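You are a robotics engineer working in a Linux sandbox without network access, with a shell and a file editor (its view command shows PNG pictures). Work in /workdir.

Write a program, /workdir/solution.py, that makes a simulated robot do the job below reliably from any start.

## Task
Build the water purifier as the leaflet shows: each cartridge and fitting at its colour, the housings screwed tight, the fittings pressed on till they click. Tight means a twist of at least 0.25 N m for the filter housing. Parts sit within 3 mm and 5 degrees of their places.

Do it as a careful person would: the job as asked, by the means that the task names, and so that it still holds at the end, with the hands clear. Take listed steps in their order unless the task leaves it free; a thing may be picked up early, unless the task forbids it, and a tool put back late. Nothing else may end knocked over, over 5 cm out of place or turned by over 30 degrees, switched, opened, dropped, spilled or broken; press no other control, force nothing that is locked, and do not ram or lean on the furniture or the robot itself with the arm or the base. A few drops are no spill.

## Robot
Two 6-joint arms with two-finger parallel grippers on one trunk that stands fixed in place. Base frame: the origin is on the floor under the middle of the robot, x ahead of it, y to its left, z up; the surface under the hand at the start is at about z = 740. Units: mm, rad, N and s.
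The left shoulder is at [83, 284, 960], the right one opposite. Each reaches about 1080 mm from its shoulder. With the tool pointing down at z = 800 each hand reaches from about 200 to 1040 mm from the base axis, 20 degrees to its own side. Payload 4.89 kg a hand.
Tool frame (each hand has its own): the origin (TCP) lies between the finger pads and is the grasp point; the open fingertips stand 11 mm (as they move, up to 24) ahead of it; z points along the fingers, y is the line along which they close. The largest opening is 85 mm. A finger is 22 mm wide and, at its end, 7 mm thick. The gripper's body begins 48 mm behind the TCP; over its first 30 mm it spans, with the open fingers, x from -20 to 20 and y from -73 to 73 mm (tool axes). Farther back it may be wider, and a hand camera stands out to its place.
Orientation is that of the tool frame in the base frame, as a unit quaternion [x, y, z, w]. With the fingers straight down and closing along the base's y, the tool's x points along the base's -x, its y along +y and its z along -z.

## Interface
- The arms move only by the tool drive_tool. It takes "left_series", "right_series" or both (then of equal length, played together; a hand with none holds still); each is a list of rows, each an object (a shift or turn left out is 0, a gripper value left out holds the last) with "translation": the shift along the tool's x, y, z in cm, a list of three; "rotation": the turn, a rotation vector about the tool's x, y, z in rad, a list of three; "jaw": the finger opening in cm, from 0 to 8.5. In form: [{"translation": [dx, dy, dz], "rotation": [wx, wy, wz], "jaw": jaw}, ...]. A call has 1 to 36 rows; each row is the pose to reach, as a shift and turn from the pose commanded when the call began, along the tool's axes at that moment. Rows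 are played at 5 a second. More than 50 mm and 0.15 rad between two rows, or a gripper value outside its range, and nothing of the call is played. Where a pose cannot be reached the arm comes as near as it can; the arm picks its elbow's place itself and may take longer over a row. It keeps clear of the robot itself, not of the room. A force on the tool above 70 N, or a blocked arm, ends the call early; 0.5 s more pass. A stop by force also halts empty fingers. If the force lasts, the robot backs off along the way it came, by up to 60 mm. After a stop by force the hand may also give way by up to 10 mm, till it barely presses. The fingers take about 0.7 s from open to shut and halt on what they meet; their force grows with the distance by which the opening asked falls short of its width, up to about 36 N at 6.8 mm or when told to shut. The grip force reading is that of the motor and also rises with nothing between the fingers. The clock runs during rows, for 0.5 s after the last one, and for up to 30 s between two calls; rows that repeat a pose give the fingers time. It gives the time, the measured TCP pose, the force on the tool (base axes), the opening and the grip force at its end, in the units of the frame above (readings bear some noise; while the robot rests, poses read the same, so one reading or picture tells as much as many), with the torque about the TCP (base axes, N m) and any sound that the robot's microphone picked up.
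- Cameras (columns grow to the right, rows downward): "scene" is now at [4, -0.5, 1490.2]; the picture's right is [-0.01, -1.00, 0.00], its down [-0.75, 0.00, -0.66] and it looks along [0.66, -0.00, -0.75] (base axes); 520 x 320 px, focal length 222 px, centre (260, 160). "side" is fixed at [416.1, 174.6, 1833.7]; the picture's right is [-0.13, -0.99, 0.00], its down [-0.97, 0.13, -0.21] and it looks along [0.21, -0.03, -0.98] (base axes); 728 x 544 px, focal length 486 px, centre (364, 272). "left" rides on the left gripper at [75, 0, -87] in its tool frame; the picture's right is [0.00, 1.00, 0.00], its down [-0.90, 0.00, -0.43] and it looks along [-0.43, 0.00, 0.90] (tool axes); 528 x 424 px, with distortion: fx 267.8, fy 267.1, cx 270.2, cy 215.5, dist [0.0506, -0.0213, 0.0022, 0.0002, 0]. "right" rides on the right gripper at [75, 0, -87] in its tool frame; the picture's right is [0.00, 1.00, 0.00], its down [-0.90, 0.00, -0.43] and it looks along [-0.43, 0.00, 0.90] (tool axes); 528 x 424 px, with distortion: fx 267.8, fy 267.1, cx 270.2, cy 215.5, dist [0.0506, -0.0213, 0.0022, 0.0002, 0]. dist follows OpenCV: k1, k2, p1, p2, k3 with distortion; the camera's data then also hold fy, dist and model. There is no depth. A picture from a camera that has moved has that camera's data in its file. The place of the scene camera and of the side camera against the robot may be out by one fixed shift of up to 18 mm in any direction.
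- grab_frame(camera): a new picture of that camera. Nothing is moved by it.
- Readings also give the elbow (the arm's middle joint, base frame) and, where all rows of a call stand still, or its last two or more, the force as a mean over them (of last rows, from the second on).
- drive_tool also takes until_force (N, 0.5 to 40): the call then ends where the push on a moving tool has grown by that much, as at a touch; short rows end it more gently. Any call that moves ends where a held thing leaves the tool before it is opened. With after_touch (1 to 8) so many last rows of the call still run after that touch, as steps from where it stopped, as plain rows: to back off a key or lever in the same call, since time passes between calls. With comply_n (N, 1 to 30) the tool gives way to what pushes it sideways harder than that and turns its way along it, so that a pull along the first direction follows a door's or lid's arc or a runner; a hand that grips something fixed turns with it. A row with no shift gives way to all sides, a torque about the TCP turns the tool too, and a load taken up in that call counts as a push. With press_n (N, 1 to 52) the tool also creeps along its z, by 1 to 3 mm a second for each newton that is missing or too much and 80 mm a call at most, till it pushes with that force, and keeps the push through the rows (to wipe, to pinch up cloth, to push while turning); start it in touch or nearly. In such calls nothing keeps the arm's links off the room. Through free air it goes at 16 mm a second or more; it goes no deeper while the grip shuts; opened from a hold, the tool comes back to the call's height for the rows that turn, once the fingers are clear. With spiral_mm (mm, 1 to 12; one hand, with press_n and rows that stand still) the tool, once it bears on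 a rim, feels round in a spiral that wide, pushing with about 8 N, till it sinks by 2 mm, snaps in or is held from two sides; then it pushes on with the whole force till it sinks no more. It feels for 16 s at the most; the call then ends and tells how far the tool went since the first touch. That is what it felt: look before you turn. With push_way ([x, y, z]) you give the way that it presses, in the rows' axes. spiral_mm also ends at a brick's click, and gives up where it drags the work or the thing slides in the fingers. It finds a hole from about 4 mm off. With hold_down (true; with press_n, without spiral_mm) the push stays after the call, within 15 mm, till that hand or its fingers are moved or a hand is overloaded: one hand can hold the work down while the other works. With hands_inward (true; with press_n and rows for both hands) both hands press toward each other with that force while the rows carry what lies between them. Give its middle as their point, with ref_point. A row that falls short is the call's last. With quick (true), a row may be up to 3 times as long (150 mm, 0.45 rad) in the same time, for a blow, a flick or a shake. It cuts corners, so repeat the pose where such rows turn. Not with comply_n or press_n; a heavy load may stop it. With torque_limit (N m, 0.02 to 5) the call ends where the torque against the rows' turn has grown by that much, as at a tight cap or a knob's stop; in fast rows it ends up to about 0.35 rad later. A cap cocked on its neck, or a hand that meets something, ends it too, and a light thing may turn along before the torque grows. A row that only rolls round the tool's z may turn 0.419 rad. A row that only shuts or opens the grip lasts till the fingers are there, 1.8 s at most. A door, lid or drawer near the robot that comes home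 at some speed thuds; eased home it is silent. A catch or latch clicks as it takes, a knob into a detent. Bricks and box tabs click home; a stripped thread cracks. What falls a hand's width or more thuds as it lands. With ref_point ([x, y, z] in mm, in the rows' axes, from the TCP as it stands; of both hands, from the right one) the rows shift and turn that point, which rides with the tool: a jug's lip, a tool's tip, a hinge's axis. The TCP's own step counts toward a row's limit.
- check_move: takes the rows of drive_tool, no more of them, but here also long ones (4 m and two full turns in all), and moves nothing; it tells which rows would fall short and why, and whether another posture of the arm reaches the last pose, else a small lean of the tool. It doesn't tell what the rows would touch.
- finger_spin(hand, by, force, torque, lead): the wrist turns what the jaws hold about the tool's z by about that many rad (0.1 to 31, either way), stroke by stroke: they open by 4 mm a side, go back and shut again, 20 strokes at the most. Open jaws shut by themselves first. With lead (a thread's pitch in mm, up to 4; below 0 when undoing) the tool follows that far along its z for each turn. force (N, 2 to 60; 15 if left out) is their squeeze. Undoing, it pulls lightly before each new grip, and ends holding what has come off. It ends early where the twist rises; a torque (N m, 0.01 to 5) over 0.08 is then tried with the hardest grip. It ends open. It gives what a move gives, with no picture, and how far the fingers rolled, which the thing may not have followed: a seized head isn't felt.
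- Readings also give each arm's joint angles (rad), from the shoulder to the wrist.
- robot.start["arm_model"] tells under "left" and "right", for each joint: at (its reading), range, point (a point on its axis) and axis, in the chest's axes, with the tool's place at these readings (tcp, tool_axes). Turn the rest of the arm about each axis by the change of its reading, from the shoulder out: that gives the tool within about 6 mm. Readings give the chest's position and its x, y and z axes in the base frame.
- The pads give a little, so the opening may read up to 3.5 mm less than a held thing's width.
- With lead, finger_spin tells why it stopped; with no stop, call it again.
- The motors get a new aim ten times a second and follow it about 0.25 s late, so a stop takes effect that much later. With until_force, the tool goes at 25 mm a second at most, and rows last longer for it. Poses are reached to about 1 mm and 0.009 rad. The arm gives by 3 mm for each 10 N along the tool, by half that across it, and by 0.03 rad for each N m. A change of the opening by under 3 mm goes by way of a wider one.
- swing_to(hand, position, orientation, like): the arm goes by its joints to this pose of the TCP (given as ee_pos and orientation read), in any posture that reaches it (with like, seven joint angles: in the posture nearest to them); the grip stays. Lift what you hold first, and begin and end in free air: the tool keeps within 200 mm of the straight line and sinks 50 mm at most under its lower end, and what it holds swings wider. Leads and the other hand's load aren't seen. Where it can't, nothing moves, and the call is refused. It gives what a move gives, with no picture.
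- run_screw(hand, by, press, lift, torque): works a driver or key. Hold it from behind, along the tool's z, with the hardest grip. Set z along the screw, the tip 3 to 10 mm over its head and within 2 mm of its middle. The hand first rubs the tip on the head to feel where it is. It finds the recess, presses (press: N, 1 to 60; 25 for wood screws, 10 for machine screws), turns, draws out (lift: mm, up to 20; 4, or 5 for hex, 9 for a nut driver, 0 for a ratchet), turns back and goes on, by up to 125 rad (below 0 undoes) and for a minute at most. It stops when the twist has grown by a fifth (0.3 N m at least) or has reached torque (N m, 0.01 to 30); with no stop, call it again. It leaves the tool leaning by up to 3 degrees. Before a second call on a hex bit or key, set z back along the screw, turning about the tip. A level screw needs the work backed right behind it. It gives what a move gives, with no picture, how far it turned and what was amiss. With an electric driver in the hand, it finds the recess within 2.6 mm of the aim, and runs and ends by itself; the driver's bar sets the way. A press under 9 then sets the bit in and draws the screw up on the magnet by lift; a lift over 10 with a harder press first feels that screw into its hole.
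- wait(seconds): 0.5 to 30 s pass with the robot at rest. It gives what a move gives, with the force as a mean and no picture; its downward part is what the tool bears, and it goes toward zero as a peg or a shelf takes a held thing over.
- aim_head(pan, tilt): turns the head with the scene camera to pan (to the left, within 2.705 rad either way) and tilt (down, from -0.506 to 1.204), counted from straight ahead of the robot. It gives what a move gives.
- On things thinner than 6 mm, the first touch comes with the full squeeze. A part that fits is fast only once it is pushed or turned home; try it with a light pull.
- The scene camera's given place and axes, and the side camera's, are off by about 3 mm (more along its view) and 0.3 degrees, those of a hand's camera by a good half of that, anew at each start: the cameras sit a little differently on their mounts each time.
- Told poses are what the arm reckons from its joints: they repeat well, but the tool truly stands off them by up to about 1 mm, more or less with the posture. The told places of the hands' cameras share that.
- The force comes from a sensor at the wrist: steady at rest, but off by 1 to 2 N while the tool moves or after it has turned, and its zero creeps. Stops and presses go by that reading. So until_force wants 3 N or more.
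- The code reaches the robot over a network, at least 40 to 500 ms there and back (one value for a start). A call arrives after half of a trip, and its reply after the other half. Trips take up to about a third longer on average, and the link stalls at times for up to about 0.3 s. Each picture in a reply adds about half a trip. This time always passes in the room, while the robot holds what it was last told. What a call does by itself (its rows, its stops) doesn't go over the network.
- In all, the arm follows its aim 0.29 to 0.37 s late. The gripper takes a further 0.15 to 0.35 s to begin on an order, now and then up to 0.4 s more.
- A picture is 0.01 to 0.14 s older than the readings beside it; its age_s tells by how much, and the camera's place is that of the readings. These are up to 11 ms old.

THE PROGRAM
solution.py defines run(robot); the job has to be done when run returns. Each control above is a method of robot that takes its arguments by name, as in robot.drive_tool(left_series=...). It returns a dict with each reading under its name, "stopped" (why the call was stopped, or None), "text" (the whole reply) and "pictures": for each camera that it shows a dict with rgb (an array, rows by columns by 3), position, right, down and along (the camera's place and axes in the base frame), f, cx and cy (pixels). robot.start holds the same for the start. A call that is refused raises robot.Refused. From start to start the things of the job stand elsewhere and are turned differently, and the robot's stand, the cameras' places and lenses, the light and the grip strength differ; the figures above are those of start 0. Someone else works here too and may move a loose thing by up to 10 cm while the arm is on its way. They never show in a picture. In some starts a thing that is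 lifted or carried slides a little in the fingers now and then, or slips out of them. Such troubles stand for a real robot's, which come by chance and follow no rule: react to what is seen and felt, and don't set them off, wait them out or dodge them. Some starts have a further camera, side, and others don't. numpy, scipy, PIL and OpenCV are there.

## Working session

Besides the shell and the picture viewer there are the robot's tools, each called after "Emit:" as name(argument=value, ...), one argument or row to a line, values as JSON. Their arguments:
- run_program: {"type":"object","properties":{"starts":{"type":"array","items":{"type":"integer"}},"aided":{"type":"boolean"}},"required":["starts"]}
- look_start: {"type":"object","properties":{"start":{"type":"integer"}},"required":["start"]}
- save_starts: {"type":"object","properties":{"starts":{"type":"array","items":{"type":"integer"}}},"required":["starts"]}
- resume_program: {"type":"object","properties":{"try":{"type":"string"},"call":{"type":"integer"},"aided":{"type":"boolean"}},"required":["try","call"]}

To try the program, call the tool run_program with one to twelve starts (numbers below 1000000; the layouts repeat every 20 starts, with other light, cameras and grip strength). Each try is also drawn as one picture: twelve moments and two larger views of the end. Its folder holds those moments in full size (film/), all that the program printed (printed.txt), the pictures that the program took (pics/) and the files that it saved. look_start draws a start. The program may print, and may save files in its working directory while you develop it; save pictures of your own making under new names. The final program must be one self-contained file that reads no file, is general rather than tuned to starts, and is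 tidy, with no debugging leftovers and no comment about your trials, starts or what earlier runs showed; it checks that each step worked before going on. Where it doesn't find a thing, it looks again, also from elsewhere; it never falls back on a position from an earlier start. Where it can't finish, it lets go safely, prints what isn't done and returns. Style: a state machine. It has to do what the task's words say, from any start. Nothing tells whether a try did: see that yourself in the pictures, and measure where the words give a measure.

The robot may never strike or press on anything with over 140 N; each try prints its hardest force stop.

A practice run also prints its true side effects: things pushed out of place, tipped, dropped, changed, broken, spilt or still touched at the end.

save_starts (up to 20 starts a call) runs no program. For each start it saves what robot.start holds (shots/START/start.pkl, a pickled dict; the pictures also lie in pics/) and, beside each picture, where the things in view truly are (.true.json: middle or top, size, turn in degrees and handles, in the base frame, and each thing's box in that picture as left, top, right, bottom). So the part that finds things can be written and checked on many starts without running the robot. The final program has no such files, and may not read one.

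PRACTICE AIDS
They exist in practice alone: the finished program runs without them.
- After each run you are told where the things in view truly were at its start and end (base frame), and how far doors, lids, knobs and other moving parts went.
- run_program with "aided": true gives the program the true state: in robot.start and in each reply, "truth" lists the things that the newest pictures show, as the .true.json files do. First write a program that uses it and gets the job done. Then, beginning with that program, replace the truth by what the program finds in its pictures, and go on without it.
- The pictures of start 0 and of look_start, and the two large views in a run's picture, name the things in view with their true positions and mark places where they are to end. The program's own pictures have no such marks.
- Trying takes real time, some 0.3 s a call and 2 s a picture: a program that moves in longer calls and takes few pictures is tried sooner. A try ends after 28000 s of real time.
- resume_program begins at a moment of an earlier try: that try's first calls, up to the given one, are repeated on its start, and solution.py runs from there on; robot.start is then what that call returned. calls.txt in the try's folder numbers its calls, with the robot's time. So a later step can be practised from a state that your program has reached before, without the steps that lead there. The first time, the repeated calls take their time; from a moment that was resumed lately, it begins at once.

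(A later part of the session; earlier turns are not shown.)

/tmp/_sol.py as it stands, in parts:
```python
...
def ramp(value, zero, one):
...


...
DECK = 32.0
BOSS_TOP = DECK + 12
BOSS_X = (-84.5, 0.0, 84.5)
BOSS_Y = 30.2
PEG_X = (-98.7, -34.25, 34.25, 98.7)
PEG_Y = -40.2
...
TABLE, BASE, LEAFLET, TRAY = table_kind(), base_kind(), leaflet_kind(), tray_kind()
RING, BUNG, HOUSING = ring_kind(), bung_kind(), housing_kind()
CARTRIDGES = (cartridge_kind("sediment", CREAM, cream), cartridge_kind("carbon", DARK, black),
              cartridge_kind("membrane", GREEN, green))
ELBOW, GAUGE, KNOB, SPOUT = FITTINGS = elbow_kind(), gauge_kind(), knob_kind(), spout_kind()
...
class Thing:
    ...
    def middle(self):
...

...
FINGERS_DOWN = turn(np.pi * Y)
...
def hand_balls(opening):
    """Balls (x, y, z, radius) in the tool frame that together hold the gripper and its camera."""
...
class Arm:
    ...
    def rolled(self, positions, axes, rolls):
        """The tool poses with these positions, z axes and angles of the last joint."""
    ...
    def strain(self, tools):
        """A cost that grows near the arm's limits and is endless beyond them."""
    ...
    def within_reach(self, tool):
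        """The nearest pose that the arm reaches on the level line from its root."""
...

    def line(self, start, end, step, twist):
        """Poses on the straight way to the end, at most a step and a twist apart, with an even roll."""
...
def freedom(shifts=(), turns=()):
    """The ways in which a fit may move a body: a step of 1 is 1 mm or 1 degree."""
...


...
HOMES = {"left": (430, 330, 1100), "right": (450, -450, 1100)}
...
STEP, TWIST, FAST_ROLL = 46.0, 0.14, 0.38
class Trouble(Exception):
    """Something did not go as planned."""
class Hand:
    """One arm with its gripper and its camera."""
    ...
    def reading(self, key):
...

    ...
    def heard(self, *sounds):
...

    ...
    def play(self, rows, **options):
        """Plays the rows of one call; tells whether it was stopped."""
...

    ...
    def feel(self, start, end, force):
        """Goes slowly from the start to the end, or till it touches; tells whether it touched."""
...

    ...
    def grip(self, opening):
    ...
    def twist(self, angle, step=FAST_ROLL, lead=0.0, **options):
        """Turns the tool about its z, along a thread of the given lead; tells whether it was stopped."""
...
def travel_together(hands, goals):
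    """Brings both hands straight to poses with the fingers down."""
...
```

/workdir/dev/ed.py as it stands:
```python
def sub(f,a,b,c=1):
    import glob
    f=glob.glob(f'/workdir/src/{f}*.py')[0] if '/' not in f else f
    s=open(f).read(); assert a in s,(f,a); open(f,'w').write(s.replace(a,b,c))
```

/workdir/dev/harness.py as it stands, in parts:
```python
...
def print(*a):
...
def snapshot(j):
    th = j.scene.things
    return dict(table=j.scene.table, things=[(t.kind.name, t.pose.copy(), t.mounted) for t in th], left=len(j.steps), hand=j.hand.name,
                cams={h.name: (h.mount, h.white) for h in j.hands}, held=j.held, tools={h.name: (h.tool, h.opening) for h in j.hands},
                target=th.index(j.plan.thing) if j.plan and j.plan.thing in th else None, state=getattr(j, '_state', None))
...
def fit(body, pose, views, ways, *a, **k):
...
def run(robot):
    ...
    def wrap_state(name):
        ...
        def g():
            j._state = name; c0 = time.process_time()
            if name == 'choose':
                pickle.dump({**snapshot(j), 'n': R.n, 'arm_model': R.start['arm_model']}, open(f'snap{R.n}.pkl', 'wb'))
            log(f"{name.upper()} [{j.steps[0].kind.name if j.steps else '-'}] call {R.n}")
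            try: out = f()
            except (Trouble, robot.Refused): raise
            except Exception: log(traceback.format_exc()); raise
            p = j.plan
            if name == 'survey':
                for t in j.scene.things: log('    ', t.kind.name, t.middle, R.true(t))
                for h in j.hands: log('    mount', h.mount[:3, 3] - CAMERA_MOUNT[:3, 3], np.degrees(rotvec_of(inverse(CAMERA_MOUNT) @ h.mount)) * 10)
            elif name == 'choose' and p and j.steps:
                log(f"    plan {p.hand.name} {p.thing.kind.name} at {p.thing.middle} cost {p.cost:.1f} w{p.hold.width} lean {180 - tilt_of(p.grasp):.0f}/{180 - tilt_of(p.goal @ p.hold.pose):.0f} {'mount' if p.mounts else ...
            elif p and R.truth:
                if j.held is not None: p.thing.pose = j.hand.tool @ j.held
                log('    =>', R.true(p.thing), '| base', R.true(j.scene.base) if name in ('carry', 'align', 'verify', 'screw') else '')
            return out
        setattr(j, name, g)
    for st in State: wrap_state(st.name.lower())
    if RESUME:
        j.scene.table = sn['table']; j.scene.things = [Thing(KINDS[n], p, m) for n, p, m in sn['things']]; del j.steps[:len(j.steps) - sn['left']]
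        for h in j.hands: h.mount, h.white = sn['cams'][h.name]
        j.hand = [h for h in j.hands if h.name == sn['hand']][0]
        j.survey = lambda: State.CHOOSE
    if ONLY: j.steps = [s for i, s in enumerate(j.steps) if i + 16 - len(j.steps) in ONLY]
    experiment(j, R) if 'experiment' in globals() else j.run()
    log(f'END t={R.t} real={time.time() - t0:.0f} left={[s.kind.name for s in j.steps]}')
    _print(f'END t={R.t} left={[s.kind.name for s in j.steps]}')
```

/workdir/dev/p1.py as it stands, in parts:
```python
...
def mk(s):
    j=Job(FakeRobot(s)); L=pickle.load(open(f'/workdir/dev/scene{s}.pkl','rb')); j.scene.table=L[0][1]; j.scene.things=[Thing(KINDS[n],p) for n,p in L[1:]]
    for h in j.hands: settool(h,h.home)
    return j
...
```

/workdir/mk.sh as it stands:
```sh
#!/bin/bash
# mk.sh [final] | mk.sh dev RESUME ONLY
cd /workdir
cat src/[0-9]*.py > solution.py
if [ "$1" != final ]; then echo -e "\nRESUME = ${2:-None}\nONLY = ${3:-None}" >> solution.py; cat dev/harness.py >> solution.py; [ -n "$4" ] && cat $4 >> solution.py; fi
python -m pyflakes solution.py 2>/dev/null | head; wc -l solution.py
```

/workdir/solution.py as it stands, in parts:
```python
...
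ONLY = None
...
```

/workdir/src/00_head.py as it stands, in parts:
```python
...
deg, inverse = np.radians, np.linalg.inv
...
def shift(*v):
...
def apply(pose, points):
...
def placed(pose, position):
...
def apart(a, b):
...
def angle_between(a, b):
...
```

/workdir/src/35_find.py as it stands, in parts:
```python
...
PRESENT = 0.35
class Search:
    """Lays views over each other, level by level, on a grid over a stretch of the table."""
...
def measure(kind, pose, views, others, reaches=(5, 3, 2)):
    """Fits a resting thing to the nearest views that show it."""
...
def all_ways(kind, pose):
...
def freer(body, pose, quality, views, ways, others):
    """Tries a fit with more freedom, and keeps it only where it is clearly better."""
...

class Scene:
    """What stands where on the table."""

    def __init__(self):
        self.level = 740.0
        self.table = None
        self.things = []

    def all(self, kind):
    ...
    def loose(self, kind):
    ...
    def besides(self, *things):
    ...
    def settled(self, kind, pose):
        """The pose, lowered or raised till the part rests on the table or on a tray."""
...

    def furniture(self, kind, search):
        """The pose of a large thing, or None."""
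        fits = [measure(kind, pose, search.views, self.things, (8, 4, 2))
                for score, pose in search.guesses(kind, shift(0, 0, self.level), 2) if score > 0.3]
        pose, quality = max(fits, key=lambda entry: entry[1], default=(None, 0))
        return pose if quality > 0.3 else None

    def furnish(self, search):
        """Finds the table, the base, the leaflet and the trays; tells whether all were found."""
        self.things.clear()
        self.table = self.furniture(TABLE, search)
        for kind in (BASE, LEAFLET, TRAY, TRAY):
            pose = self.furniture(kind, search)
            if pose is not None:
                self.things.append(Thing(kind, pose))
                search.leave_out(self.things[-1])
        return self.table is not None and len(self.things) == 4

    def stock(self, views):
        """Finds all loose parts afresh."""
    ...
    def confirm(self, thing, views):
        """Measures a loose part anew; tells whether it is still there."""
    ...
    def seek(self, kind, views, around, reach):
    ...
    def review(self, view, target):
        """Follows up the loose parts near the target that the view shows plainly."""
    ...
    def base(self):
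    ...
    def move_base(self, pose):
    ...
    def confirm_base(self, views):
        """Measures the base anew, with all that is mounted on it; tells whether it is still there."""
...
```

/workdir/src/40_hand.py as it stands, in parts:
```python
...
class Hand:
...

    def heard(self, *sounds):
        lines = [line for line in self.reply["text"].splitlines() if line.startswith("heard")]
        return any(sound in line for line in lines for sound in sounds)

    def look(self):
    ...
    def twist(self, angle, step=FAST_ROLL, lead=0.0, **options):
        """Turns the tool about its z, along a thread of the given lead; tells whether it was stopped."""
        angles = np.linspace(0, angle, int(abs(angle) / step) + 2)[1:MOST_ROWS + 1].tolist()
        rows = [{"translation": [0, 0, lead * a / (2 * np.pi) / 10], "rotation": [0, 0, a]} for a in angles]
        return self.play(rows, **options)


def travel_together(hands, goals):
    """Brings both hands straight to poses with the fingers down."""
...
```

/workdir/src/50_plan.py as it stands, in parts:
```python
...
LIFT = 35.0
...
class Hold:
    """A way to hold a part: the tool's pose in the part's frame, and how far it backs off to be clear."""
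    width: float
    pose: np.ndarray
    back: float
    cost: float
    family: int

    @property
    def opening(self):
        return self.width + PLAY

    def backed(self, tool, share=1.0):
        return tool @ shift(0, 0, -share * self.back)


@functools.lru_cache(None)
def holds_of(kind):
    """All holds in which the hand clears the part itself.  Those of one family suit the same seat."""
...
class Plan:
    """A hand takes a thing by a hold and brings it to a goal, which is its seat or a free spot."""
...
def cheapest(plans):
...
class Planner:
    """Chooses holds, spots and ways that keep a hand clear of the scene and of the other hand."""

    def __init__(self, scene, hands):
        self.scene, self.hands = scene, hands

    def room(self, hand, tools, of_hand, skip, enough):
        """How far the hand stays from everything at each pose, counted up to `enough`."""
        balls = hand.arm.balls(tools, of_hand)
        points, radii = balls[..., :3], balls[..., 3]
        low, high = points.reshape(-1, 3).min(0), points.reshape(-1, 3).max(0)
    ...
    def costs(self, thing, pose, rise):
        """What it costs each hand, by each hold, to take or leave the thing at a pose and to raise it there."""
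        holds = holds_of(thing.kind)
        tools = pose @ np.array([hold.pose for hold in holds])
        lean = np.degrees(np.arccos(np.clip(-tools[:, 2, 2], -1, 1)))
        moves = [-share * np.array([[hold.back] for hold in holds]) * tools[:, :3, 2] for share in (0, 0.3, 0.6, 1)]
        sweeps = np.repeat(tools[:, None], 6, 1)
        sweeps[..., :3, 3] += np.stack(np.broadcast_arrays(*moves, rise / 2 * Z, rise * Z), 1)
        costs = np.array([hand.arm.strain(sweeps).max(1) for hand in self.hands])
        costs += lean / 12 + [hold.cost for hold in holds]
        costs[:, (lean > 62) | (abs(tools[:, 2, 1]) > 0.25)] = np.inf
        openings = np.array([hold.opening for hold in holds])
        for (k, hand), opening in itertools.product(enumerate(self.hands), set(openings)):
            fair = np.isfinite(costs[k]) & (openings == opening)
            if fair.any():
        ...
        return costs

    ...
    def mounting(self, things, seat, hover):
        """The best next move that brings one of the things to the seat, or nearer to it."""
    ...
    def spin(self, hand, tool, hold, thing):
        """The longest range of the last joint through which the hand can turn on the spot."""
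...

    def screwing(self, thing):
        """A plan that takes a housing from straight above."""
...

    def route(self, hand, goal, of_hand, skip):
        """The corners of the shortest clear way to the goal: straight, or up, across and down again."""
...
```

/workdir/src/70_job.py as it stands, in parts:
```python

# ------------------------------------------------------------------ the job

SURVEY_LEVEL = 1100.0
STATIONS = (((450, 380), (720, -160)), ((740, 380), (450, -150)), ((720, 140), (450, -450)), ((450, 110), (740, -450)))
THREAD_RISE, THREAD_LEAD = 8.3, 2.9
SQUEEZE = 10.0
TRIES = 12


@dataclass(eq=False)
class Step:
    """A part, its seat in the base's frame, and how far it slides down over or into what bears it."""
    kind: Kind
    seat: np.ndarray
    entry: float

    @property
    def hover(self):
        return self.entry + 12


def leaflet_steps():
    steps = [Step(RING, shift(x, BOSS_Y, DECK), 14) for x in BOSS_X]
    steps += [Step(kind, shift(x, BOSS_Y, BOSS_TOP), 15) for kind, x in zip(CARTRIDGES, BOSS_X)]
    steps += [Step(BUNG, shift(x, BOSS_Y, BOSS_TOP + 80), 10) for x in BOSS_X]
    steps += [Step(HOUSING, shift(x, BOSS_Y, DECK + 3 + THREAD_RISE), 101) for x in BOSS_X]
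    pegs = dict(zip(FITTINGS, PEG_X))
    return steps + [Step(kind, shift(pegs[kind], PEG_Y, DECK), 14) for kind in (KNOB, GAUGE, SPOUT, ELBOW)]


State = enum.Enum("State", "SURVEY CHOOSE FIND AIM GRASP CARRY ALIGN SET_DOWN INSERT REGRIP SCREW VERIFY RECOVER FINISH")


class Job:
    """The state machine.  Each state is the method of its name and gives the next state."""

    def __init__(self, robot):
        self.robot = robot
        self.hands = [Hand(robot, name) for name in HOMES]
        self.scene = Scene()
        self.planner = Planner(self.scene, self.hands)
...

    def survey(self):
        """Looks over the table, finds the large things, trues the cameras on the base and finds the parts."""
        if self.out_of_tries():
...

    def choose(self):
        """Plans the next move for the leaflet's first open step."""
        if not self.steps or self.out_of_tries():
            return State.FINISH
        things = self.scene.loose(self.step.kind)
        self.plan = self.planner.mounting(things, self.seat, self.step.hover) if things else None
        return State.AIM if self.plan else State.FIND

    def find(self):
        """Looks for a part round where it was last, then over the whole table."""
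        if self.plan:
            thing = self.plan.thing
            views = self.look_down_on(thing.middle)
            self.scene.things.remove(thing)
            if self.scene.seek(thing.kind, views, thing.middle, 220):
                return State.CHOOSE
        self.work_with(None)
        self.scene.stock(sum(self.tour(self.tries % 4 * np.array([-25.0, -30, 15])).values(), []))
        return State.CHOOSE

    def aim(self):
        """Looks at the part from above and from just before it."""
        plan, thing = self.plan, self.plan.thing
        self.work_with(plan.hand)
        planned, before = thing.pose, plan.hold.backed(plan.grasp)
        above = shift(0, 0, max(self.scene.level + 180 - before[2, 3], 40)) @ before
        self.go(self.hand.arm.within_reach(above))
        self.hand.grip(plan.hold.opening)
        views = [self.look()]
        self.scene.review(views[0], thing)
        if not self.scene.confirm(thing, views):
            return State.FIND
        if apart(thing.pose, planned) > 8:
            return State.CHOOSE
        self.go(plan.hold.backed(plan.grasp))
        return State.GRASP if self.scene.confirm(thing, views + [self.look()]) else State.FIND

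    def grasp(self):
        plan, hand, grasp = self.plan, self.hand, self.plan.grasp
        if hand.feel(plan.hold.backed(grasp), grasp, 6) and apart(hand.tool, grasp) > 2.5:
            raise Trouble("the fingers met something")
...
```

```bash
cd /workdir && cp -r src /tmp/src_011 && cat > /tmp/ed1.py <<'E'
import sys; sys.path.insert(0,'/workdir/dev')
from ed import sub
s=open('/workdir/src/70_job.py').read()
head='''

# ------------------------------------------------------------------ the job

SURVEY_LEVEL = 1100.0
STATIONS = (((450, 380), (720, -160)), ((740, 380), (450, -150)), ((720, 140), (450, -450)), ((450, 110), (740, -450)))
THREAD_RISE, THREAD_LEAD = 8.3, 2.9
EASY_TURN = 17.4
TIGHT_TWIST = 0.35
TRIES = 16


@dataclass(eq=False)
class Step:
    """A sort of part, its place in the base's frame, and how far it slides down over or into what bears it.
    It notes the thing that sits there, how far that was turned, and whether it has clicked or is tight."""
    kind: Kind
    place: np.ndarray
    entry: float
    thing: Thing = None
    turned: float = 0.0
    fast: bool = False

    @property
    def hover(self):
        return self.entry + 12

    @property
    def seat(self):
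        """Where the part is to sit now: a housing rides on its thread till it is screwed down."""
        rise = max(0.0, THREAD_RISE - THREAD_LEAD * self.turned / (2 * np.pi))
        return shift(self.place + rise * (self.kind is HOUSING) * Z)

    @property
    def done(self):
        return self.thing is not None and (self.fast or self.kind is not HOUSING)


def leaflet_steps():
    steps = [Step(RING, np.array([x, BOSS_Y, DECK]), 14) for x in BOSS_X]
    steps += [Step(kind, np.array([x, BOSS_Y, BOSS_TOP]), 15) for kind, x in zip(CARTRIDGES, BOSS_X)]
    steps += [Step(BUNG, np.array([x, BOSS_Y, BOSS_TOP + 80]), 10) for x in BOSS_X]
    steps += [Step(HOUSING, np.array([x, BOSS_Y, DECK + 3]), 101) for x in BOSS_X]
    pegs = dict(zip(FITTINGS, PEG_X))
    return steps + [Step(kind, np.array([pegs[kind], PEG_Y, DECK]), 14) for kind in (KNOB, GAUGE, SPOUT, ELBOW)]


State = enum.Enum("State", "SURVEY CHOOSE FIND AIM GRASP CARRY ALIGN SET_DOWN INSERT PRESS VERIFY "
                           "REGRIP SCREW TIGHTEN INSPECT RECOVER FINISH")


class Job:
    """The state machine.  Each state is the method of its name and gives the next state."""

    def __init__(self, robot):
        self.robot = robot
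        self.hands = [Hand(robot, name) for name in HOMES]
        self.scene = Scene()
        self.planner = Planner(self.scene, self.hands)
        self.steps = leaflet_steps()
        self.hand = self.hands[0]
        self.plan = self.held = self.goal = self.origin = None
        self.tries = 0

    def run(self):
        state = State.SURVEY
        while state:
            try:
                state = getattr(self, state.name.lower())()
            except (Trouble, self.robot.Refused) as trouble:
                print(f"{state.name.lower()}: {trouble}")
                state = None if state is State.FINISH else State.RECOVER

    # ---- means

    @property
    def step(self):
        return next((step for step in self.steps if not step.done), None)

    @property
    def seat(self):
        return self.scene.base.pose @ self.step.seat

    @property
    def target(self):
        """The tool's pose with the held part at its goal."""
        return (self.scene.base.pose @ self.goal if self.plan.mounts else self.plan.goal) @ inverse(self.held)

    def stacked(self, step, kind):
        """The step of the given kind that has its place over or under that of this step."""
        return min((other for other in self.steps if other.kind is kind),
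                   key=lambda other: abs(other.place[0] - step.place[0]))

    def out_of_tries(self):
        self.tries += 1
        return self.tries > TRIES

    def holding(self):
        return self.held is not None and abs(self.hand.opening - self.plan.hold.width) < 5

    def check_hold(self):
        if not self.holding():
            raise Trouble(f"the {self.plan.thing.kind.name} has slipped")

    def go(self, goal):
        balls, load = hand_balls(self.hand.opening), None
        if self.held is not None:
            load = self.plan.thing
            balls = np.vstack([balls, np.insert(apply(self.held, load.kind.body.points[::3]), 3, 0, axis=1)])
        corners = self.planner.route(self.hand, goal, balls, load)
        if corners is None:
            raise Trouble("no clear way")
        self.hand.travel(corners)

    def work_with(self, chosen):
        """Parks every hand but the chosen one."""
        for self.hand in sorted(self.hands, key=lambda hand: hand is not self.hand):
            if self.hand is not chosen and not self.hand.parked:
                self.go(self.hand.home)
        self.hand = chosen or self.hand

    def look(self):
        if self.held is not None:
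            self.plan.thing.pose = self.hand.tool @ self.held
        return self.hand.look()

    def look_down_on(self, point):
        """Views of a place on the table from two sides."""
        if self.held is None:
            self.work_with(min(self.hands, key=lambda hand: np.linalg.norm(hand.arm.root - point) + 150 * hand.parked))
        views = []
        for offset in ((10, 70), (-70, -70)):
            x, y = np.clip(point[:2] + offset, (380, -800), (1000, 380))
            self.go(self.hand.arm.within_reach(placed(FINGERS_DOWN, (x, y, 1020))))
            views.append(self.look())
        return views

    def check_base(self, views):
        """Measures the base, and looks for it where it has been moved; tells whether it was at its place."""
        if self.scene.confirm_base(views):
            return True
        if not self.scene.seek_base(self.look_down_on(self.scene.base.middle)):
            raise Trouble("the base is not in sight")
        return False

    def tour(self, offset):
        """Views of the whole table, by hand."""
        views = {hand: [] for hand in self.hands}
        for places in STATIONS:
            travel_together(self.hands, [placed(FINGERS_DOWN, (*place, SURVEY_LEVEL) + offset) for place in places])
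            for hand in self.hands:
                views[hand].append(hand.look())
        return views

    def lower(self, past=5.0):
        """Lowers the part till it bears, at most so far past its goal, and feels for the way in where it stops short."""
        hand, target = self.hand, self.target
        hand.feel(shift(0, 0, self.shortfall()) @ target, shift(0, 0, -past) @ target, 6)
        self.check_hold()
        guided = self.plan.mounts or self.plan.thing.kind is SPOUT
        if guided and hand.reply["stopped"] and self.shortfall() > 3.5 and not hand.heard_click():
            hand.press(10, spiral_mm=4)
            self.check_hold()

    def shortfall(self):
        return self.hand.tool[2, 3] - self.target[2, 3]

    def let_go(self):
        """Opens the fingers and draws them back from the part."""
        self.plan.thing.pose, self.held = self.hand.tool @ self.held, None
        self.hand.grip(max(self.plan.hold.opening, self.hand.opening + 8))
        self.hand.travel([self.plan.hold.backed(self.hand.tool)], step=15)

    def adopt(self, thing):
        """Notes that the thing sits at the seat of the open step, and gives the state that follows."""
        step = self.step
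        step.thing, thing.mounted = thing, True
        if step.kind in CARTRIDGES:
            self.stacked(step, BUNG).place[:2] = (inverse(self.scene.base.pose) @ thing.pose)[:2, 3]
        if not step.done:
            return State.REGRIP
        print(f"done: {step.kind.name}")
        self.plan, self.tries = None, 0
        self.planner.shunned.clear()
        return State.INSPECT if self.step and self.step.kind is HOUSING else State.CHOOSE

    # ---- states
'''
a=s.index('\n    def survey(self):'); b=s.index('    def choose(self):')
states='''    def choose(self):
        """Plans the next move for the leaflet's first open step."""
        if not self.step or self.out_of_tries():
            return State.FINISH
        if self.step.thing:
            return State.REGRIP
        things = self.scene.loose(self.step.kind)
        for thing in things:
            if thing.kind not in FITTINGS and sits_at(thing.pose, self.seat):
                return self.adopt(thing)
        self.plan = self.planner.mounting(things, self.seat, self.step.hover) if things else None
        return State.AIM if self.plan else State.FIND

    def find(self):
        """Looks for a part where it was last, then round there, then over the whole table."""
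        if self.plan:
            thing = self.plan.thing
            views = self.look_down_on(thing.middle)
            self.scene.confirm_base(views)
            if self.scene.confirm(thing, views):
                return State.CHOOSE
            self.scene.things.remove(thing)
            self.plan = None
            if self.scene.seek(thing.kind, views, thing.middle, 220):
                return State.CHOOSE
        self.work_with(None)
        self.scene.stock(sum(self.tour(self.tries % 4 * np.array([-25.0, -30, 15])).values(), []))
        return State.CHOOSE

    def aim(self):
        """Looks at the part from above and from just before it."""
        plan, thing = self.plan, self.plan.thing
        self.work_with(plan.hand)
        planned, before = thing.pose, plan.hold.backed(plan.grasp)
        above = shift(0, 0, max(self.scene.level + 180 - before[2, 3], 40)) @ before
        self.go(self.hand.arm.within_reach(above))
        self.hand.grip(plan.hold.opening)
        views = [self.look()]
        self.scene.review(views[0], thing)
        if not self.scene.confirm(thing, views):
            return State.FIND
        if apart(thing.pose, planned) > 8:
            return State.CHOOSE
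        self.go(plan.hold.backed(plan.grasp))
        return State.GRASP if self.scene.confirm(thing, views + [self.look()]) else State.FIND

    def grasp(self):
        """Takes the part and lifts it."""
        plan, hand, grasp = self.plan, self.hand, self.plan.grasp
        if hand.feel(plan.hold.backed(grasp), grasp, 6) and apart(hand.tool, grasp) > 2.5:
            raise Trouble("the fingers met something")
        hand.grip(0)
        self.held, self.origin = inverse(plan.hold.pose), plan.thing.pose
        self.goal = inverse(self.scene.base.pose) @ plan.goal
        if not self.holding():
            self.let_go()
            raise Trouble(f"the fingers did not get the {plan.thing.kind.name}")
        if plan.mounts and sits_at(self.origin, self.seat):
            return State.INSERT
        hand.travel([shift(0, 0, LIFT) @ hand.tool], step=12)
        return State.CARRY

    def carry(self):
        """Brings the part over its goal, higher than all that is mounted, and checks the base."""
        self.check_hold()
        if not self.plan.mounts:
            return State.ALIGN
        top = max(thing.top for thing in self.scene.things if thing.mounted or thing.kind is BASE)
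        rise = max(top + 20 - self.seat[2, 3], self.step.hover)
        self.go(self.hand.arm.within_reach(shift(0, 0, rise) @ self.target))
        return State.ALIGN if self.check_base([self.look()]) else State.RECOVER

    def align(self):
        """Hovers close over the goal; measures the base and how the part sits in the fingers."""
        thing = self.plan.thing
        self.go(shift(0, 0, self.step.hover if self.plan.mounts else 25) @ self.target)
        self.check_hold()
        view = self.look()
        if self.plan.mounts:
            self.scene.confirm_base([view])
        x, y, z = view.tool[:3, :3].T
        pose, quality = fit(thing.kind.body, thing.pose, [view], freedom([x]))
        pose, quality = freer(thing.kind.body, pose, quality, [view], freedom([x, z], [y]), ())
        if quality > PRESENT:
            self.held = inverse(view.tool) @ pose
        return State.INSERT if self.plan.mounts else State.SET_DOWN

    def set_down(self):
        """Leaves the part at a spot from which it is taken anew."""
        self.lower()
        self.let_go()
        return State.CHOOSE

    def insert(self):
        """Lowers the part onto its seat.  A housing is let go just over its thread, to centre itself on it."""
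        kind = self.step.kind
        self.lower(-3 if kind is HOUSING else 5)
        if kind in FITTINGS:
            return State.PRESS
        if self.shortfall() > 5:
            raise Trouble(f"the {kind.name} did not go home")
        self.let_go()
        return State.VERIFY

    def press(self):
        """Presses a fitting till it clicks; where no click is heard, a light pull tells whether it is fast."""
        hand = self.hand
        if not hand.heard_click() and self.shortfall() < 8:
            hand.press(18)
        if not hand.heard_click() and not hand.feel(hand.tool, shift(0, 0, 8) @ hand.tool, 4):
            raise Trouble(f"the {self.step.kind.name} did not click")
        self.step.fast = True
        self.let_go()
        return State.VERIFY

    def verify(self):
        """Looks whether the part that was let go sits at its seat."""
        thing, view = self.plan.thing, self.look()
        self.scene.confirm_base([view])
        return self.adopt(thing) if self.scene.confirm_seat(thing, self.seat, [view]) or self.step.fast else State.FIND

    def regrip(self):
        """Puts the fingers round the housing on its thread, of the hand that can turn it best."""
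        self.plan = self.planner.screwing(self.step.thing, self.seat)
        if not self.plan:
            raise Trouble("no hand can turn the housing")
        hand, hold = self.plan.hand, self.plan.hold
        self.goal = inverse(self.scene.base.pose) @ self.plan.goal
        self.work_with(hand)
        hand.grip(hold.opening)
        self.go(hand.arm.within_reach(hold.backed(self.plan.goal @ hold.pose)))
        if not self.check_base([self.look()]):
            return State.CHOOSE
        grasp = self.scene.base.pose @ self.goal @ hold.pose
        if hand.feel(hold.backed(grasp, 0.7), grasp, 6):
            raise Trouble("the fingers met something")
        return State.SCREW

    def screw(self):
        """Turns the housing by one stroke of the wrist, slowly near the end of the thread."""
        hand, step, hold = self.hand, self.step, self.plan.hold
        low, high = self.planner.spin(hand, hand.tool, hold, step.thing)
        hand.twist(hand.roll - high)
        hand.grip(0)
        resisted = False
        while hand.roll > low + 0.1 and not resisted:
            before, easy = hand.roll, EASY_TURN - step.turned
            angle, speed = (easy, FAST_ROLL) if easy > 0.5 else (0.8, 0.08)
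            resisted = hand.twist(min(angle, before - low), speed, THREAD_LEAD, torque_limit=0.3)
            step.turned += before - hand.roll
        hand.grip(hold.opening)
        if resisted:
            return State.TIGHTEN
        if step.turned > 2 * EASY_TURN:
            step.turned = 0.0
            raise Trouble("the housing does not draw tight")
        return State.SCREW

    def tighten(self):
        """Turns the housing on by small steps, and measures the twist that it bears against that of open fingers."""
        hand, hold = self.hand, self.plan.hold
        hand.twist(min(0, hand.roll - self.planner.spin(hand, hand.tool, hold, self.step.thing)[0] - 0.3))
        hand.grip(0)
        slack = hand.torque
        for _ in range(10):
            hand.twist(0.025)
            if hand.torque - slack > TIGHT_TWIST + 0.15:
                break
        borne = hand.torque
        hand.grip(hold.opening)
        if borne - hand.torque < TIGHT_TWIST:
            return State.FINISH if self.out_of_tries() else State.SCREW
        self.step.fast = True
        hand.travel([hold.backed(hand.tool)], step=15)
        return State.VERIFY

    def inspect(self):
        """Before a housing covers them, checks that the cartridges and the bungs still sit."""
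        views = self.look_down_on(self.scene.base.middle)
        if not self.check_base(views):
            return State.FINISH if self.out_of_tries() else State.INSPECT
        for step in self.steps:
            bare = step.thing and step.kind in (BUNG, *CARTRIDGES) and not self.stacked(step, HOUSING).thing
            if bare and not self.scene.confirm_seat(step.thing, self.scene.base.pose @ step.seat, views):
                print(f"a {step.kind.name} has left its seat")
                self.scene.things.remove(step.thing)
                step.thing = None
        return State.CHOOSE

    def recover(self):
        """Backs off after a trouble.  A part that is still held is tried again, or else put back."""
        hand, plan = self.hand, self.plan
        if self.out_of_tries():
            return State.FINISH
        if self.held is not None and hand.opening > 3:
            if apart(hand.tool, self.target) < self.step.hover:
                hand.feel(hand.tool, shift(0, 0, self.step.hover - self.shortfall()) @ hand.tool, 15)
            if self.tries % 3 == 0 or not self.holding():
                self.planner.shunned.append(self.target)
                self.plan = replace(plan, goal=self.origin, mounts=False)
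            return State.CARRY
        if self.held is not None:
            plan.thing.pose, self.held = self.scene.settled(plan.thing.kind, hand.tool @ self.held), None
        elif plan:
            self.planner.shunned.append(plan.grasp)
            hand.grip(plan.hold.opening)
        if plan and apart(hand.tool, plan.grasp) < plan.hold.back:
            hand.travel([plan.hold.backed(hand.tool)], step=10)
        return State.CHOOSE if self.step.thing else State.FIND

    def finish(self):
        """Tells what is not done, sets down what is still held, and takes the hands away."""
        for step in self.steps:
            if not step.done:
                print(f"not done: {step.kind.name}")
        if self.held is not None:
            self.plan = replace(self.plan, goal=self.origin, mounts=False)
            self.go(shift(0, 0, 25) @ self.target)
            self.set_down()
        self.work_with(None)


def run(robot):
    Job(robot).run()
'''
open('/workdir/src/70_job.py','w').write(head+s[a:b]+states)

# hand
sub('40','''    def heard(self, *sounds):
        lines = [line for line in self.reply["text"].splitlines() if line.startswith("heard")]
        return any(sound in line for line in lines for sound in sounds)
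''','''    def heard_click(self):
        lines = [line for line in self.reply["text"].splitlines() if line.startswith("heard")]
        return any(sound in line for line in lines for sound in ("snap", "click"))
''')
sub('40','''    @property
    def parked(self):''','''    @property
    def roll(self):
        return float(self.arm.roll(self.tool))

    @property
    def torque(self):
        return float(self.reading("wrist_torque")[2])

    @property
    def parked(self):''')
sub('40','''        return self.play(rows, **options)


def travel''','''        return abs(angle) > 0.02 and self.play(rows, **options)


def travel''')
# planner
sub('50','''        self.scene, self.hands = scene, hands
''','''        self.scene, self.hands = scene, hands
        self.shunned = []
''')
sub('50','''        costs[:, (lean > 62)''','''        for other in self.shunned:
            near = np.linalg.norm(tools[:, :3, 3] - other[:3, 3], axis=1) < 25
            costs += 3 * near * ramp((tools[:, :3, :3] * other[:3, :3]).sum((1, 2)), 2.5, 3)
        costs[:, (lean > 62)''')
sub('50','''"""Chooses holds, spots and ways that keep a hand clear of the scene and of the other hand."""''','''"""Chooses holds, spots and ways that keep a hand clear of the scene and of the other hand.
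    It shuns the tool poses at which something went wrong."""''')
s=open('/workdir/src/50_plan.py').read()
a=s.index('    def screwing('); b=s.index('    def route(')
s=s[:a]+'''    def screwing(self, thing, seat):
        """A plan that takes a seated housing from straight above, at the start of the longest stroke."""
        hold = min(holds_of(thing.kind), key=lambda hold: hold.pose[2, 2])
        tool, plans = seat @ hold.pose, []
        for hand in self.hands:
            low, high = self.spin(hand, tool, hold, thing)
            start = hand.arm.rolled(tool[:3, 3], tool[:3, 2], np.array(high))
            cost = hand.arm.strain(hold.backed(start, 0.7)) + 0.5 * hand.parked + low - high
            plans.append(Plan(cost if high - low > 0.6 else np.inf, hand, thing, hold, start @ inverse(hold.pose)))
        return cheapest(plans)

'''+s[b:]
open('/workdir/src/50_plan.py','w').write(s)
# scene
sub('35','''class Scene:''','''def sits_at(pose, seat):
    return apart(pose, seat) < 3 and angle_between(pose[:3, 2], seat[:3, 2]) < deg(5)


class Scene:''')
sub('35','''    def furniture(self, kind, search):
        """The pose of a large thing, or None."""
        fits = [measure(kind, pose, search.views, self.things, (8, 4, 2))''','''    def furniture(self, kind, search, others):
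        """The pose of a large thing, or None."""
        fits = [measure(kind, pose, search.views, others, (8, 4, 2))''')
sub('35','self.furniture(TABLE, search)','self.furniture(TABLE, search, ())')
sub('35','self.furniture(kind, search)','self.furniture(kind, search, self.things)')
open('/workdir/src/35_find.py','a').write('''
    def seek_base(self, views):
        around = self.base.middle[:2]
        pose = self.furniture(BASE, Search(views, around - 320, around + 320, 5), ())
        if pose is not None:
            self.move_base(pose)
        return pose is not None

    def confirm_seat(self, thing, seat, views):
        """Tells whether the views show the part at the seat, and if so takes its measured pose."""
        body, others = thing.kind.body, self.besides(thing)
        pose, quality = fit(body, seat, views, freedom([X, Y]), others=others)
        pose, quality = freer(body, pose, quality, views, all_ways(thing.kind, pose), others)
        sits = quality > PRESENT and sits_at(pose, seat)
        if sits:
            thing.pose = pose
        return sits
''')
# harness
H='/workdir/dev/harness.py'
sub(H,"left=len(j.steps), hand","steps=[(s.place.copy(), th.index(s.thing) if s.thing in th else None, s.turned, s.fast) for s in j.steps], hand")
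sub(H,"{j.steps[0].kind.name if j.steps else '-'}","{j.step.kind.name if j.step else '-'}")
sub(H,"name == 'choose' and p and j.steps","name == 'choose' and out is State.AIM")
sub(H,"; del j.steps[:len(j.steps) - sn['left']]","""
        for s, (pl, i, tu, fa) in zip(j.steps, sn['steps']): s.place, s.thing, s.turned, s.fast = pl, (None if i is None else j.scene.things[i]), tu, fa""")
sub(H,"    if ONLY: j.steps = [s for i, s in enumerate(j.steps) if i + 16 - len(j.steps) in ONLY]\n","""    if ONLY:
        sv = j.survey
        def survey():
            out = sv()
            if out is State.CHOOSE:
                for i, s in enumerate(j.steps):
                    if i not in ONLY and not s.done:
                        s.turned, s.fast = 19, True; s.thing = Thing(s.kind, j.scene.base.pose @ s.seat, True)
                        if i < min(ONLY) or s.kind is HOUSING and 12 <= max(ONLY) and min(ONLY) >= 9: j.scene.things.append(s.thing)
            return out
        j.survey = survey; j.inspect = lambda: State.CHOOSE
""")
sub(H,"left={[s.kind.name for s in j.steps]}","left={[s.kind.name for s in j.steps if not s.done]}",2)
sub(H,"            elif p and R.truth:\n","            elif (p := p or p0) and R.truth:\n")
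sub(H,"j._state = name; c0","p0 = j.plan; j._state = name; c0")
E
python /tmp/ed1.py && ./mk.sh dev
```

```text
1955 solution.py
```

```bash
cd /workdir && cat > /tmp/ed2.py <<'E'
import sys; sys.path.insert(0,'/workdir/dev')
from ed import sub
sub('70','''
    @property
    def done(self):
        return self.thing is not None and (self.fast or self.kind is not HOUSING)
''','')
sub('70','''    fast: bool = False
''','''    fast: bool = False
    done: bool = False
''')
sub('70','''        step.thing, thing.mounted = thing, True
''','''        step.thing, thing.mounted, step.done = thing, True, step.fast or step.kind is not HOUSING
''')
sub('70','''                step.thing = None
''','''                step.thing, step.done = None, False
''')
sub('/workdir/dev/harness.py',"s.turned, s.fast) for","s.turned, s.fast, s.done) for")
sub('/workdir/dev/harness.py',"(pl, i, tu, fa) in","(pl, i, tu, fa, s.done) in")
sub('/workdir/dev/harness.py',"s.turned, s.fast = 19, True;","s.turned, s.fast, s.done = 19, True, True;")
E
python /tmp/ed2.py && ./mk.sh dev None "[12,13,14,15]"
```

```text
1952 solution.py
```

Emit:
run_program(
  starts=[0,21,25,23],
  aided=true,
)

```text
start 0: the program ran to its end; ended at 162 s after 81 calls; force stops 0; side effects: none; picture: runs/014_start0/film.png
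truly, at the start (base frame, mm): purifier base middle [670.0, 44.0, 768.0], turned -96.0 degrees; sealing ring middle [583.0, 430.0, 754.0], turned -90.0 degrees; sediment cartridge middle [678.0, -341.0, 789.0], turned -142.0 degrees; top bung middle [492.0, 265.0, 750.0], turned -3.0 degrees; sealing ring middle [583.0, 340.0, 754.0], turned -90.0 degrees; carbon cartridge middle [702.0, -194.0, 789.0], turned -66.0 degrees; top bung middle [528.0, 37.0, 750.0], turned -106.0 degrees; sealing ring middle [583.0, 250.0, 754.0], turned -90.0 degrees; membrane cartridge middle [810.0, -284.0, 789.0], turned 77.0 degrees; top bung middle [821.0, 55.0, 750.0], turned 159.0 degrees; filter housing middle [746.0, 429.0, 801.0], turned 162.0 degrees; filter housing middle [894.0, 392.0, 797.0], turned -177.0 degrees; filter housing middle [763.0, 315.0, 801.0], turned 135.0 degrees; inlet elbow middle [568.0, -206.0, 760.0], turned -131.0 degrees; pressure gauge middle [940.0, -232.0, 754.0], turned 48.0 degrees; tap knob middle [552.0, -56.0, 753.0], turned 41.0 degrees
truly, at the end (base frame, mm): purifier base middle [669.0, 43.0, 768.0], turned -96.0 degrees; sealing ring middle [583.0, 430.0, 754.0], turned -90.0 degrees; sediment cartridge middle [678.0, -341.0, 789.0], turned -142.0 degrees; top bung middle [492.0, 265.0, 750.0], turned -3.0 degrees; sealing ring middle [583.0, 340.0, 754.0], turned -90.0 degrees; carbon cartridge middle [702.0, -194.0, 789.0], turned -66.0 degrees; top bung middle [528.0, 37.0, 750.0], turned -106.0 degrees; sealing ring middle [583.0, 250.0, 754.0], turned -90.0 degrees; membrane cartridge middle [810.0, -284.0, 789.0], turned 76.0 degrees; top bung middle [821.0, 55.0, 750.0], turned 159.0 degrees; filter housing middle [746.0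, 429.0, 801.0], turned 162.0 degrees; filter housing middle [894.0, 392.0, 797.0], turned -177.0 degrees; filter housing middle [763.0, 315.0, 801.0], turned 135.0 degrees; inlet elbow middle [641.0, 152.0, 789.0], turned -98.0 degrees; pressure gauge middle [633.0, 82.0, 787.0], turned -94.0 degrees; tap knob middle [625.0, 14.0, 786.0], turned 34.0 degrees
END t=161.5 left=[]

start 21: the program ran to its end; ended at 200 s after 104 calls; force stops 0; side effects: none; picture: runs/014_start21/film.png
truly, at the start (base frame, mm): purifier base middle [633.0, 41.0, 768.0], turned -100.0 degrees; sealing ring middle [533.0, 430.0, 754.0], turned -90.0 degrees; sediment cartridge middle [708.0, -460.0, 785.0], turned 165.0 degrees; top bung middle [737.0, 211.0, 754.0], turned 31.0 degrees; sealing ring middle [533.0, 340.0, 754.0], turned -90.0 degrees; carbon cartridge middle [692.0, -182.0, 789.0], turned 29.0 degrees; top bung middle [483.0, 154.0, 750.0], turned -90.0 degrees; sealing ring middle [533.0, 250.0, 754.0], turned -90.0 degrees; membrane cartridge middle [766.0, -262.0, 789.0], turned -56.0 degrees; top bung middle [632.0, 569.0, 750.0], turned 48.0 degrees; filter housing middle [867.0, 474.0, 797.0], turned -161.0 degrees; filter housing middle [696.0, 393.0, 801.0], turned 38.0 degrees; filter housing middle [752.0, 287.0, 801.0], turned 33.0 degrees; inlet elbow middle [470.0, -258.0, 756.0], turned 154.0 degrees; pressure gauge middle [590.0, -227.0, 758.0], turned -118.0 degrees; tap knob middle [487.0, -53.0, 753.0], turned -145.0 degrees
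truly, at the end (base frame, mm): purifier base middle [633.0, 41.0, 768.0], turned -100.0 degrees; sealing ring middle [533.0, 430.0, 754.0], turned -90.0 degrees; sediment cartridge middle [708.0, -460.0, 785.0], turned 165.0 degrees; top bung middle [737.0, 211.0, 754.0], turned 31.0 degrees; sealing ring middle [533.0, 340.0, 754.0], turned -90.0 degrees; carbon cartridge middle [692.0, -182.0, 789.0], turned 29.0 degrees; top bung middle [483.0, 154.0, 750.0], turned -90.0 degrees; sealing ring middle [533.0, 250.0, 754.0], turned -90.0 degrees; membrane cartridge middle [766.0, -262.0, 789.0], turned -56.0 degrees; top bung middle [632.0, 569.0, 750.0], turned 48.0 degrees; filter housing middle [867.0, 474.0, 797.0], turned -161.0 degrees; filter housing middle [696.0, 393.0, 801.0], turned 38.0 degrees; filter housing middle [752.0, 287.0, 801.0], turned 33.0 degrees; inlet elbow middle [611.0, 151.0, 789.0], turned -100.0 degrees; pressure gauge middle [599.0, 82.0, 787.0], turned -101.0 degrees; tap knob middle [587.0, 15.0, 786.0], turned 169.0 degrees
END t=199.9 left=[]

start 25: the program ran to its end; ended at 252 s after 116 calls; force stops 0; side effects: none; picture: runs/014_start25/film.png
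truly, at the start (base frame, mm): purifier base middle [566.0, -45.0, 768.0], turned 0.0 degrees; sealing ring middle [483.0, 380.0, 754.0], turned -90.0 degrees; sediment cartridge middle [536.0, -408.0, 789.0], turned -101.0 degrees; top bung middle [401.0, 239.0, 750.0], turned -29.0 degrees; sealing ring middle [483.0, 290.0, 754.0], turned -90.0 degrees; carbon cartridge middle [568.0, -231.0, 789.0], turned -108.0 degrees; top bung middle [398.0, 313.0, 750.0], turned -145.0 degrees; sealing ring middle [483.0, 200.0, 754.0], turned -90.0 degrees; membrane cartridge middle [644.0, -277.0, 789.0], turned 51.0 degrees; top bung middle [569.0, 88.0, 750.0], turned 107.0 degrees; filter housing middle [791.0, 371.0, 797.0], turned -148.0 degrees; filter housing middle [662.0, 318.0, 801.0], turned 144.0 degrees; filter housing middle [659.0, 193.0, 801.0], turned -34.0 degrees; inlet elbow middle [677.0, -211.0, 760.0], turned 47.0 degrees; pressure gauge middle [759.0, -413.0, 755.0], turned -85.0 degrees; tap knob middle [421.0, -328.0, 757.0], turned -57.0 degrees
truly, at the end (base frame, mm): purifier base middle [566.0, -45.0, 768.0], turned 0.0 degrees; sealing ring middle [483.0, 380.0, 754.0], turned -90.0 degrees; sediment cartridge middle [536.0, -408.0, 789.0], turned -101.0 degrees; top bung middle [401.0, 239.0, 750.0], turned -29.0 degrees; sealing ring middle [483.0, 290.0, 754.0], turned -90.0 degrees; carbon cartridge middle [568.0, -231.0, 789.0], turned -108.0 degrees; top bung middle [398.0, 313.0, 750.0], turned -145.0 degrees; sealing ring middle [483.0, 200.0, 754.0], turned -90.0 degrees; membrane cartridge middle [644.0, -277.0, 789.0], turned 51.0 degrees; top bung middle [569.0, 88.0, 750.0], turned 107.0 degrees; filter housing middle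 [791.0, 371.0, 797.0], turned -148.0 degrees; filter housing middle [662.0, 318.0, 801.0], turned 144.0 degrees; filter housing middle [659.0, 193.0, 801.0], turned -34.0 degrees; inlet elbow middle [461.0, -85.0, 789.0], turned 2.0 degrees; pressure gauge middle [532.0, -85.0, 787.0], turned 0.0 degrees; tap knob middle [600.0, -85.0, 786.0], turned -72.0 degrees
END t=252.0 left=[]

start 23: the program ran to its end; ended at 188 s after 94 calls; force stops 0; side effects: none; picture: runs/014_start23/film.png
truly, at the start (base frame, mm): purifier base middle [738.0, -106.0, 768.0], turned -87.0 degrees; sealing ring middle [586.0, 277.0, 754.0], turned -89.0 degrees; sediment cartridge middle [909.0, -483.0, 785.0], turned 38.0 degrees; top bung middle [486.0, 57.0, 750.0], turned -30.0 degrees; sealing ring middle [588.0, 187.0, 754.0], turned -89.0 degrees; carbon cartridge middle [786.0, -349.0, 789.0], turned -127.0 degrees; top bung middle [676.0, 303.0, 754.0], turned -167.0 degrees; sealing ring middle [589.0, 97.0, 754.0], turned -89.0 degrees; membrane cartridge middle [755.0, -487.0, 789.0], turned 32.0 degrees; top bung middle [511.0, 229.0, 750.0], turned 27.0 degrees; filter housing middle [794.0, 300.0, 801.0], turned 40.0 degrees; filter housing middle [670.0, 147.0, 801.0], turned 115.0 degrees; filter housing middle [785.0, 84.0, 801.0], turned -22.0 degrees; inlet elbow middle [531.0, -453.0, 760.0], turned 48.0 degrees; pressure gauge middle [606.0, -21.0, 754.0], turned -179.0 degrees; tap knob middle [594.0, -209.0, 753.0], turned 86.0 degrees
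truly, at the end (base frame, mm): purifier base middle [737.0, -107.0, 768.0], turned -88.0 degrees; sealing ring middle [586.0, 277.0, 754.0], turned -89.0 degrees; sediment cartridge middle [909.0, -483.0, 785.0], turned 38.0 degrees; top bung middle [486.0, 57.0, 750.0], turned -30.0 degrees; sealing ring middle [588.0, 187.0, 754.0], turned -89.0 degrees; carbon cartridge middle [786.0, -349.0, 789.0], turned -127.0 degrees; top bung middle [676.0, 303.0, 754.0], turned -167.0 degrees; sealing ring middle [589.0, 97.0, 754.0], turned -89.0 degrees; membrane cartridge middle [755.0, -487.0, 789.0], turned 32.0 degrees; top bung middle [511.0, 229.0, 750.0], turned 27.0 degrees; filter housing middle [794.0, 300.0, 801.0], turned 40.0 degrees; filter housing middle [670.0, 147.0, 801.0], turned 115.0 degrees; filter housing middle [785.0, 84.0, 801.0], turned -22.0 degrees; inlet elbow middle [693.0, -4.0, 789.0], turned -88.0 degrees; pressure gauge middle [696.0, -74.0, 787.0], turned -87.0 degrees; tap knob middle [699.0, -142.0, 786.0], turned 88.0 degrees
END t=187.9 left=[]
```

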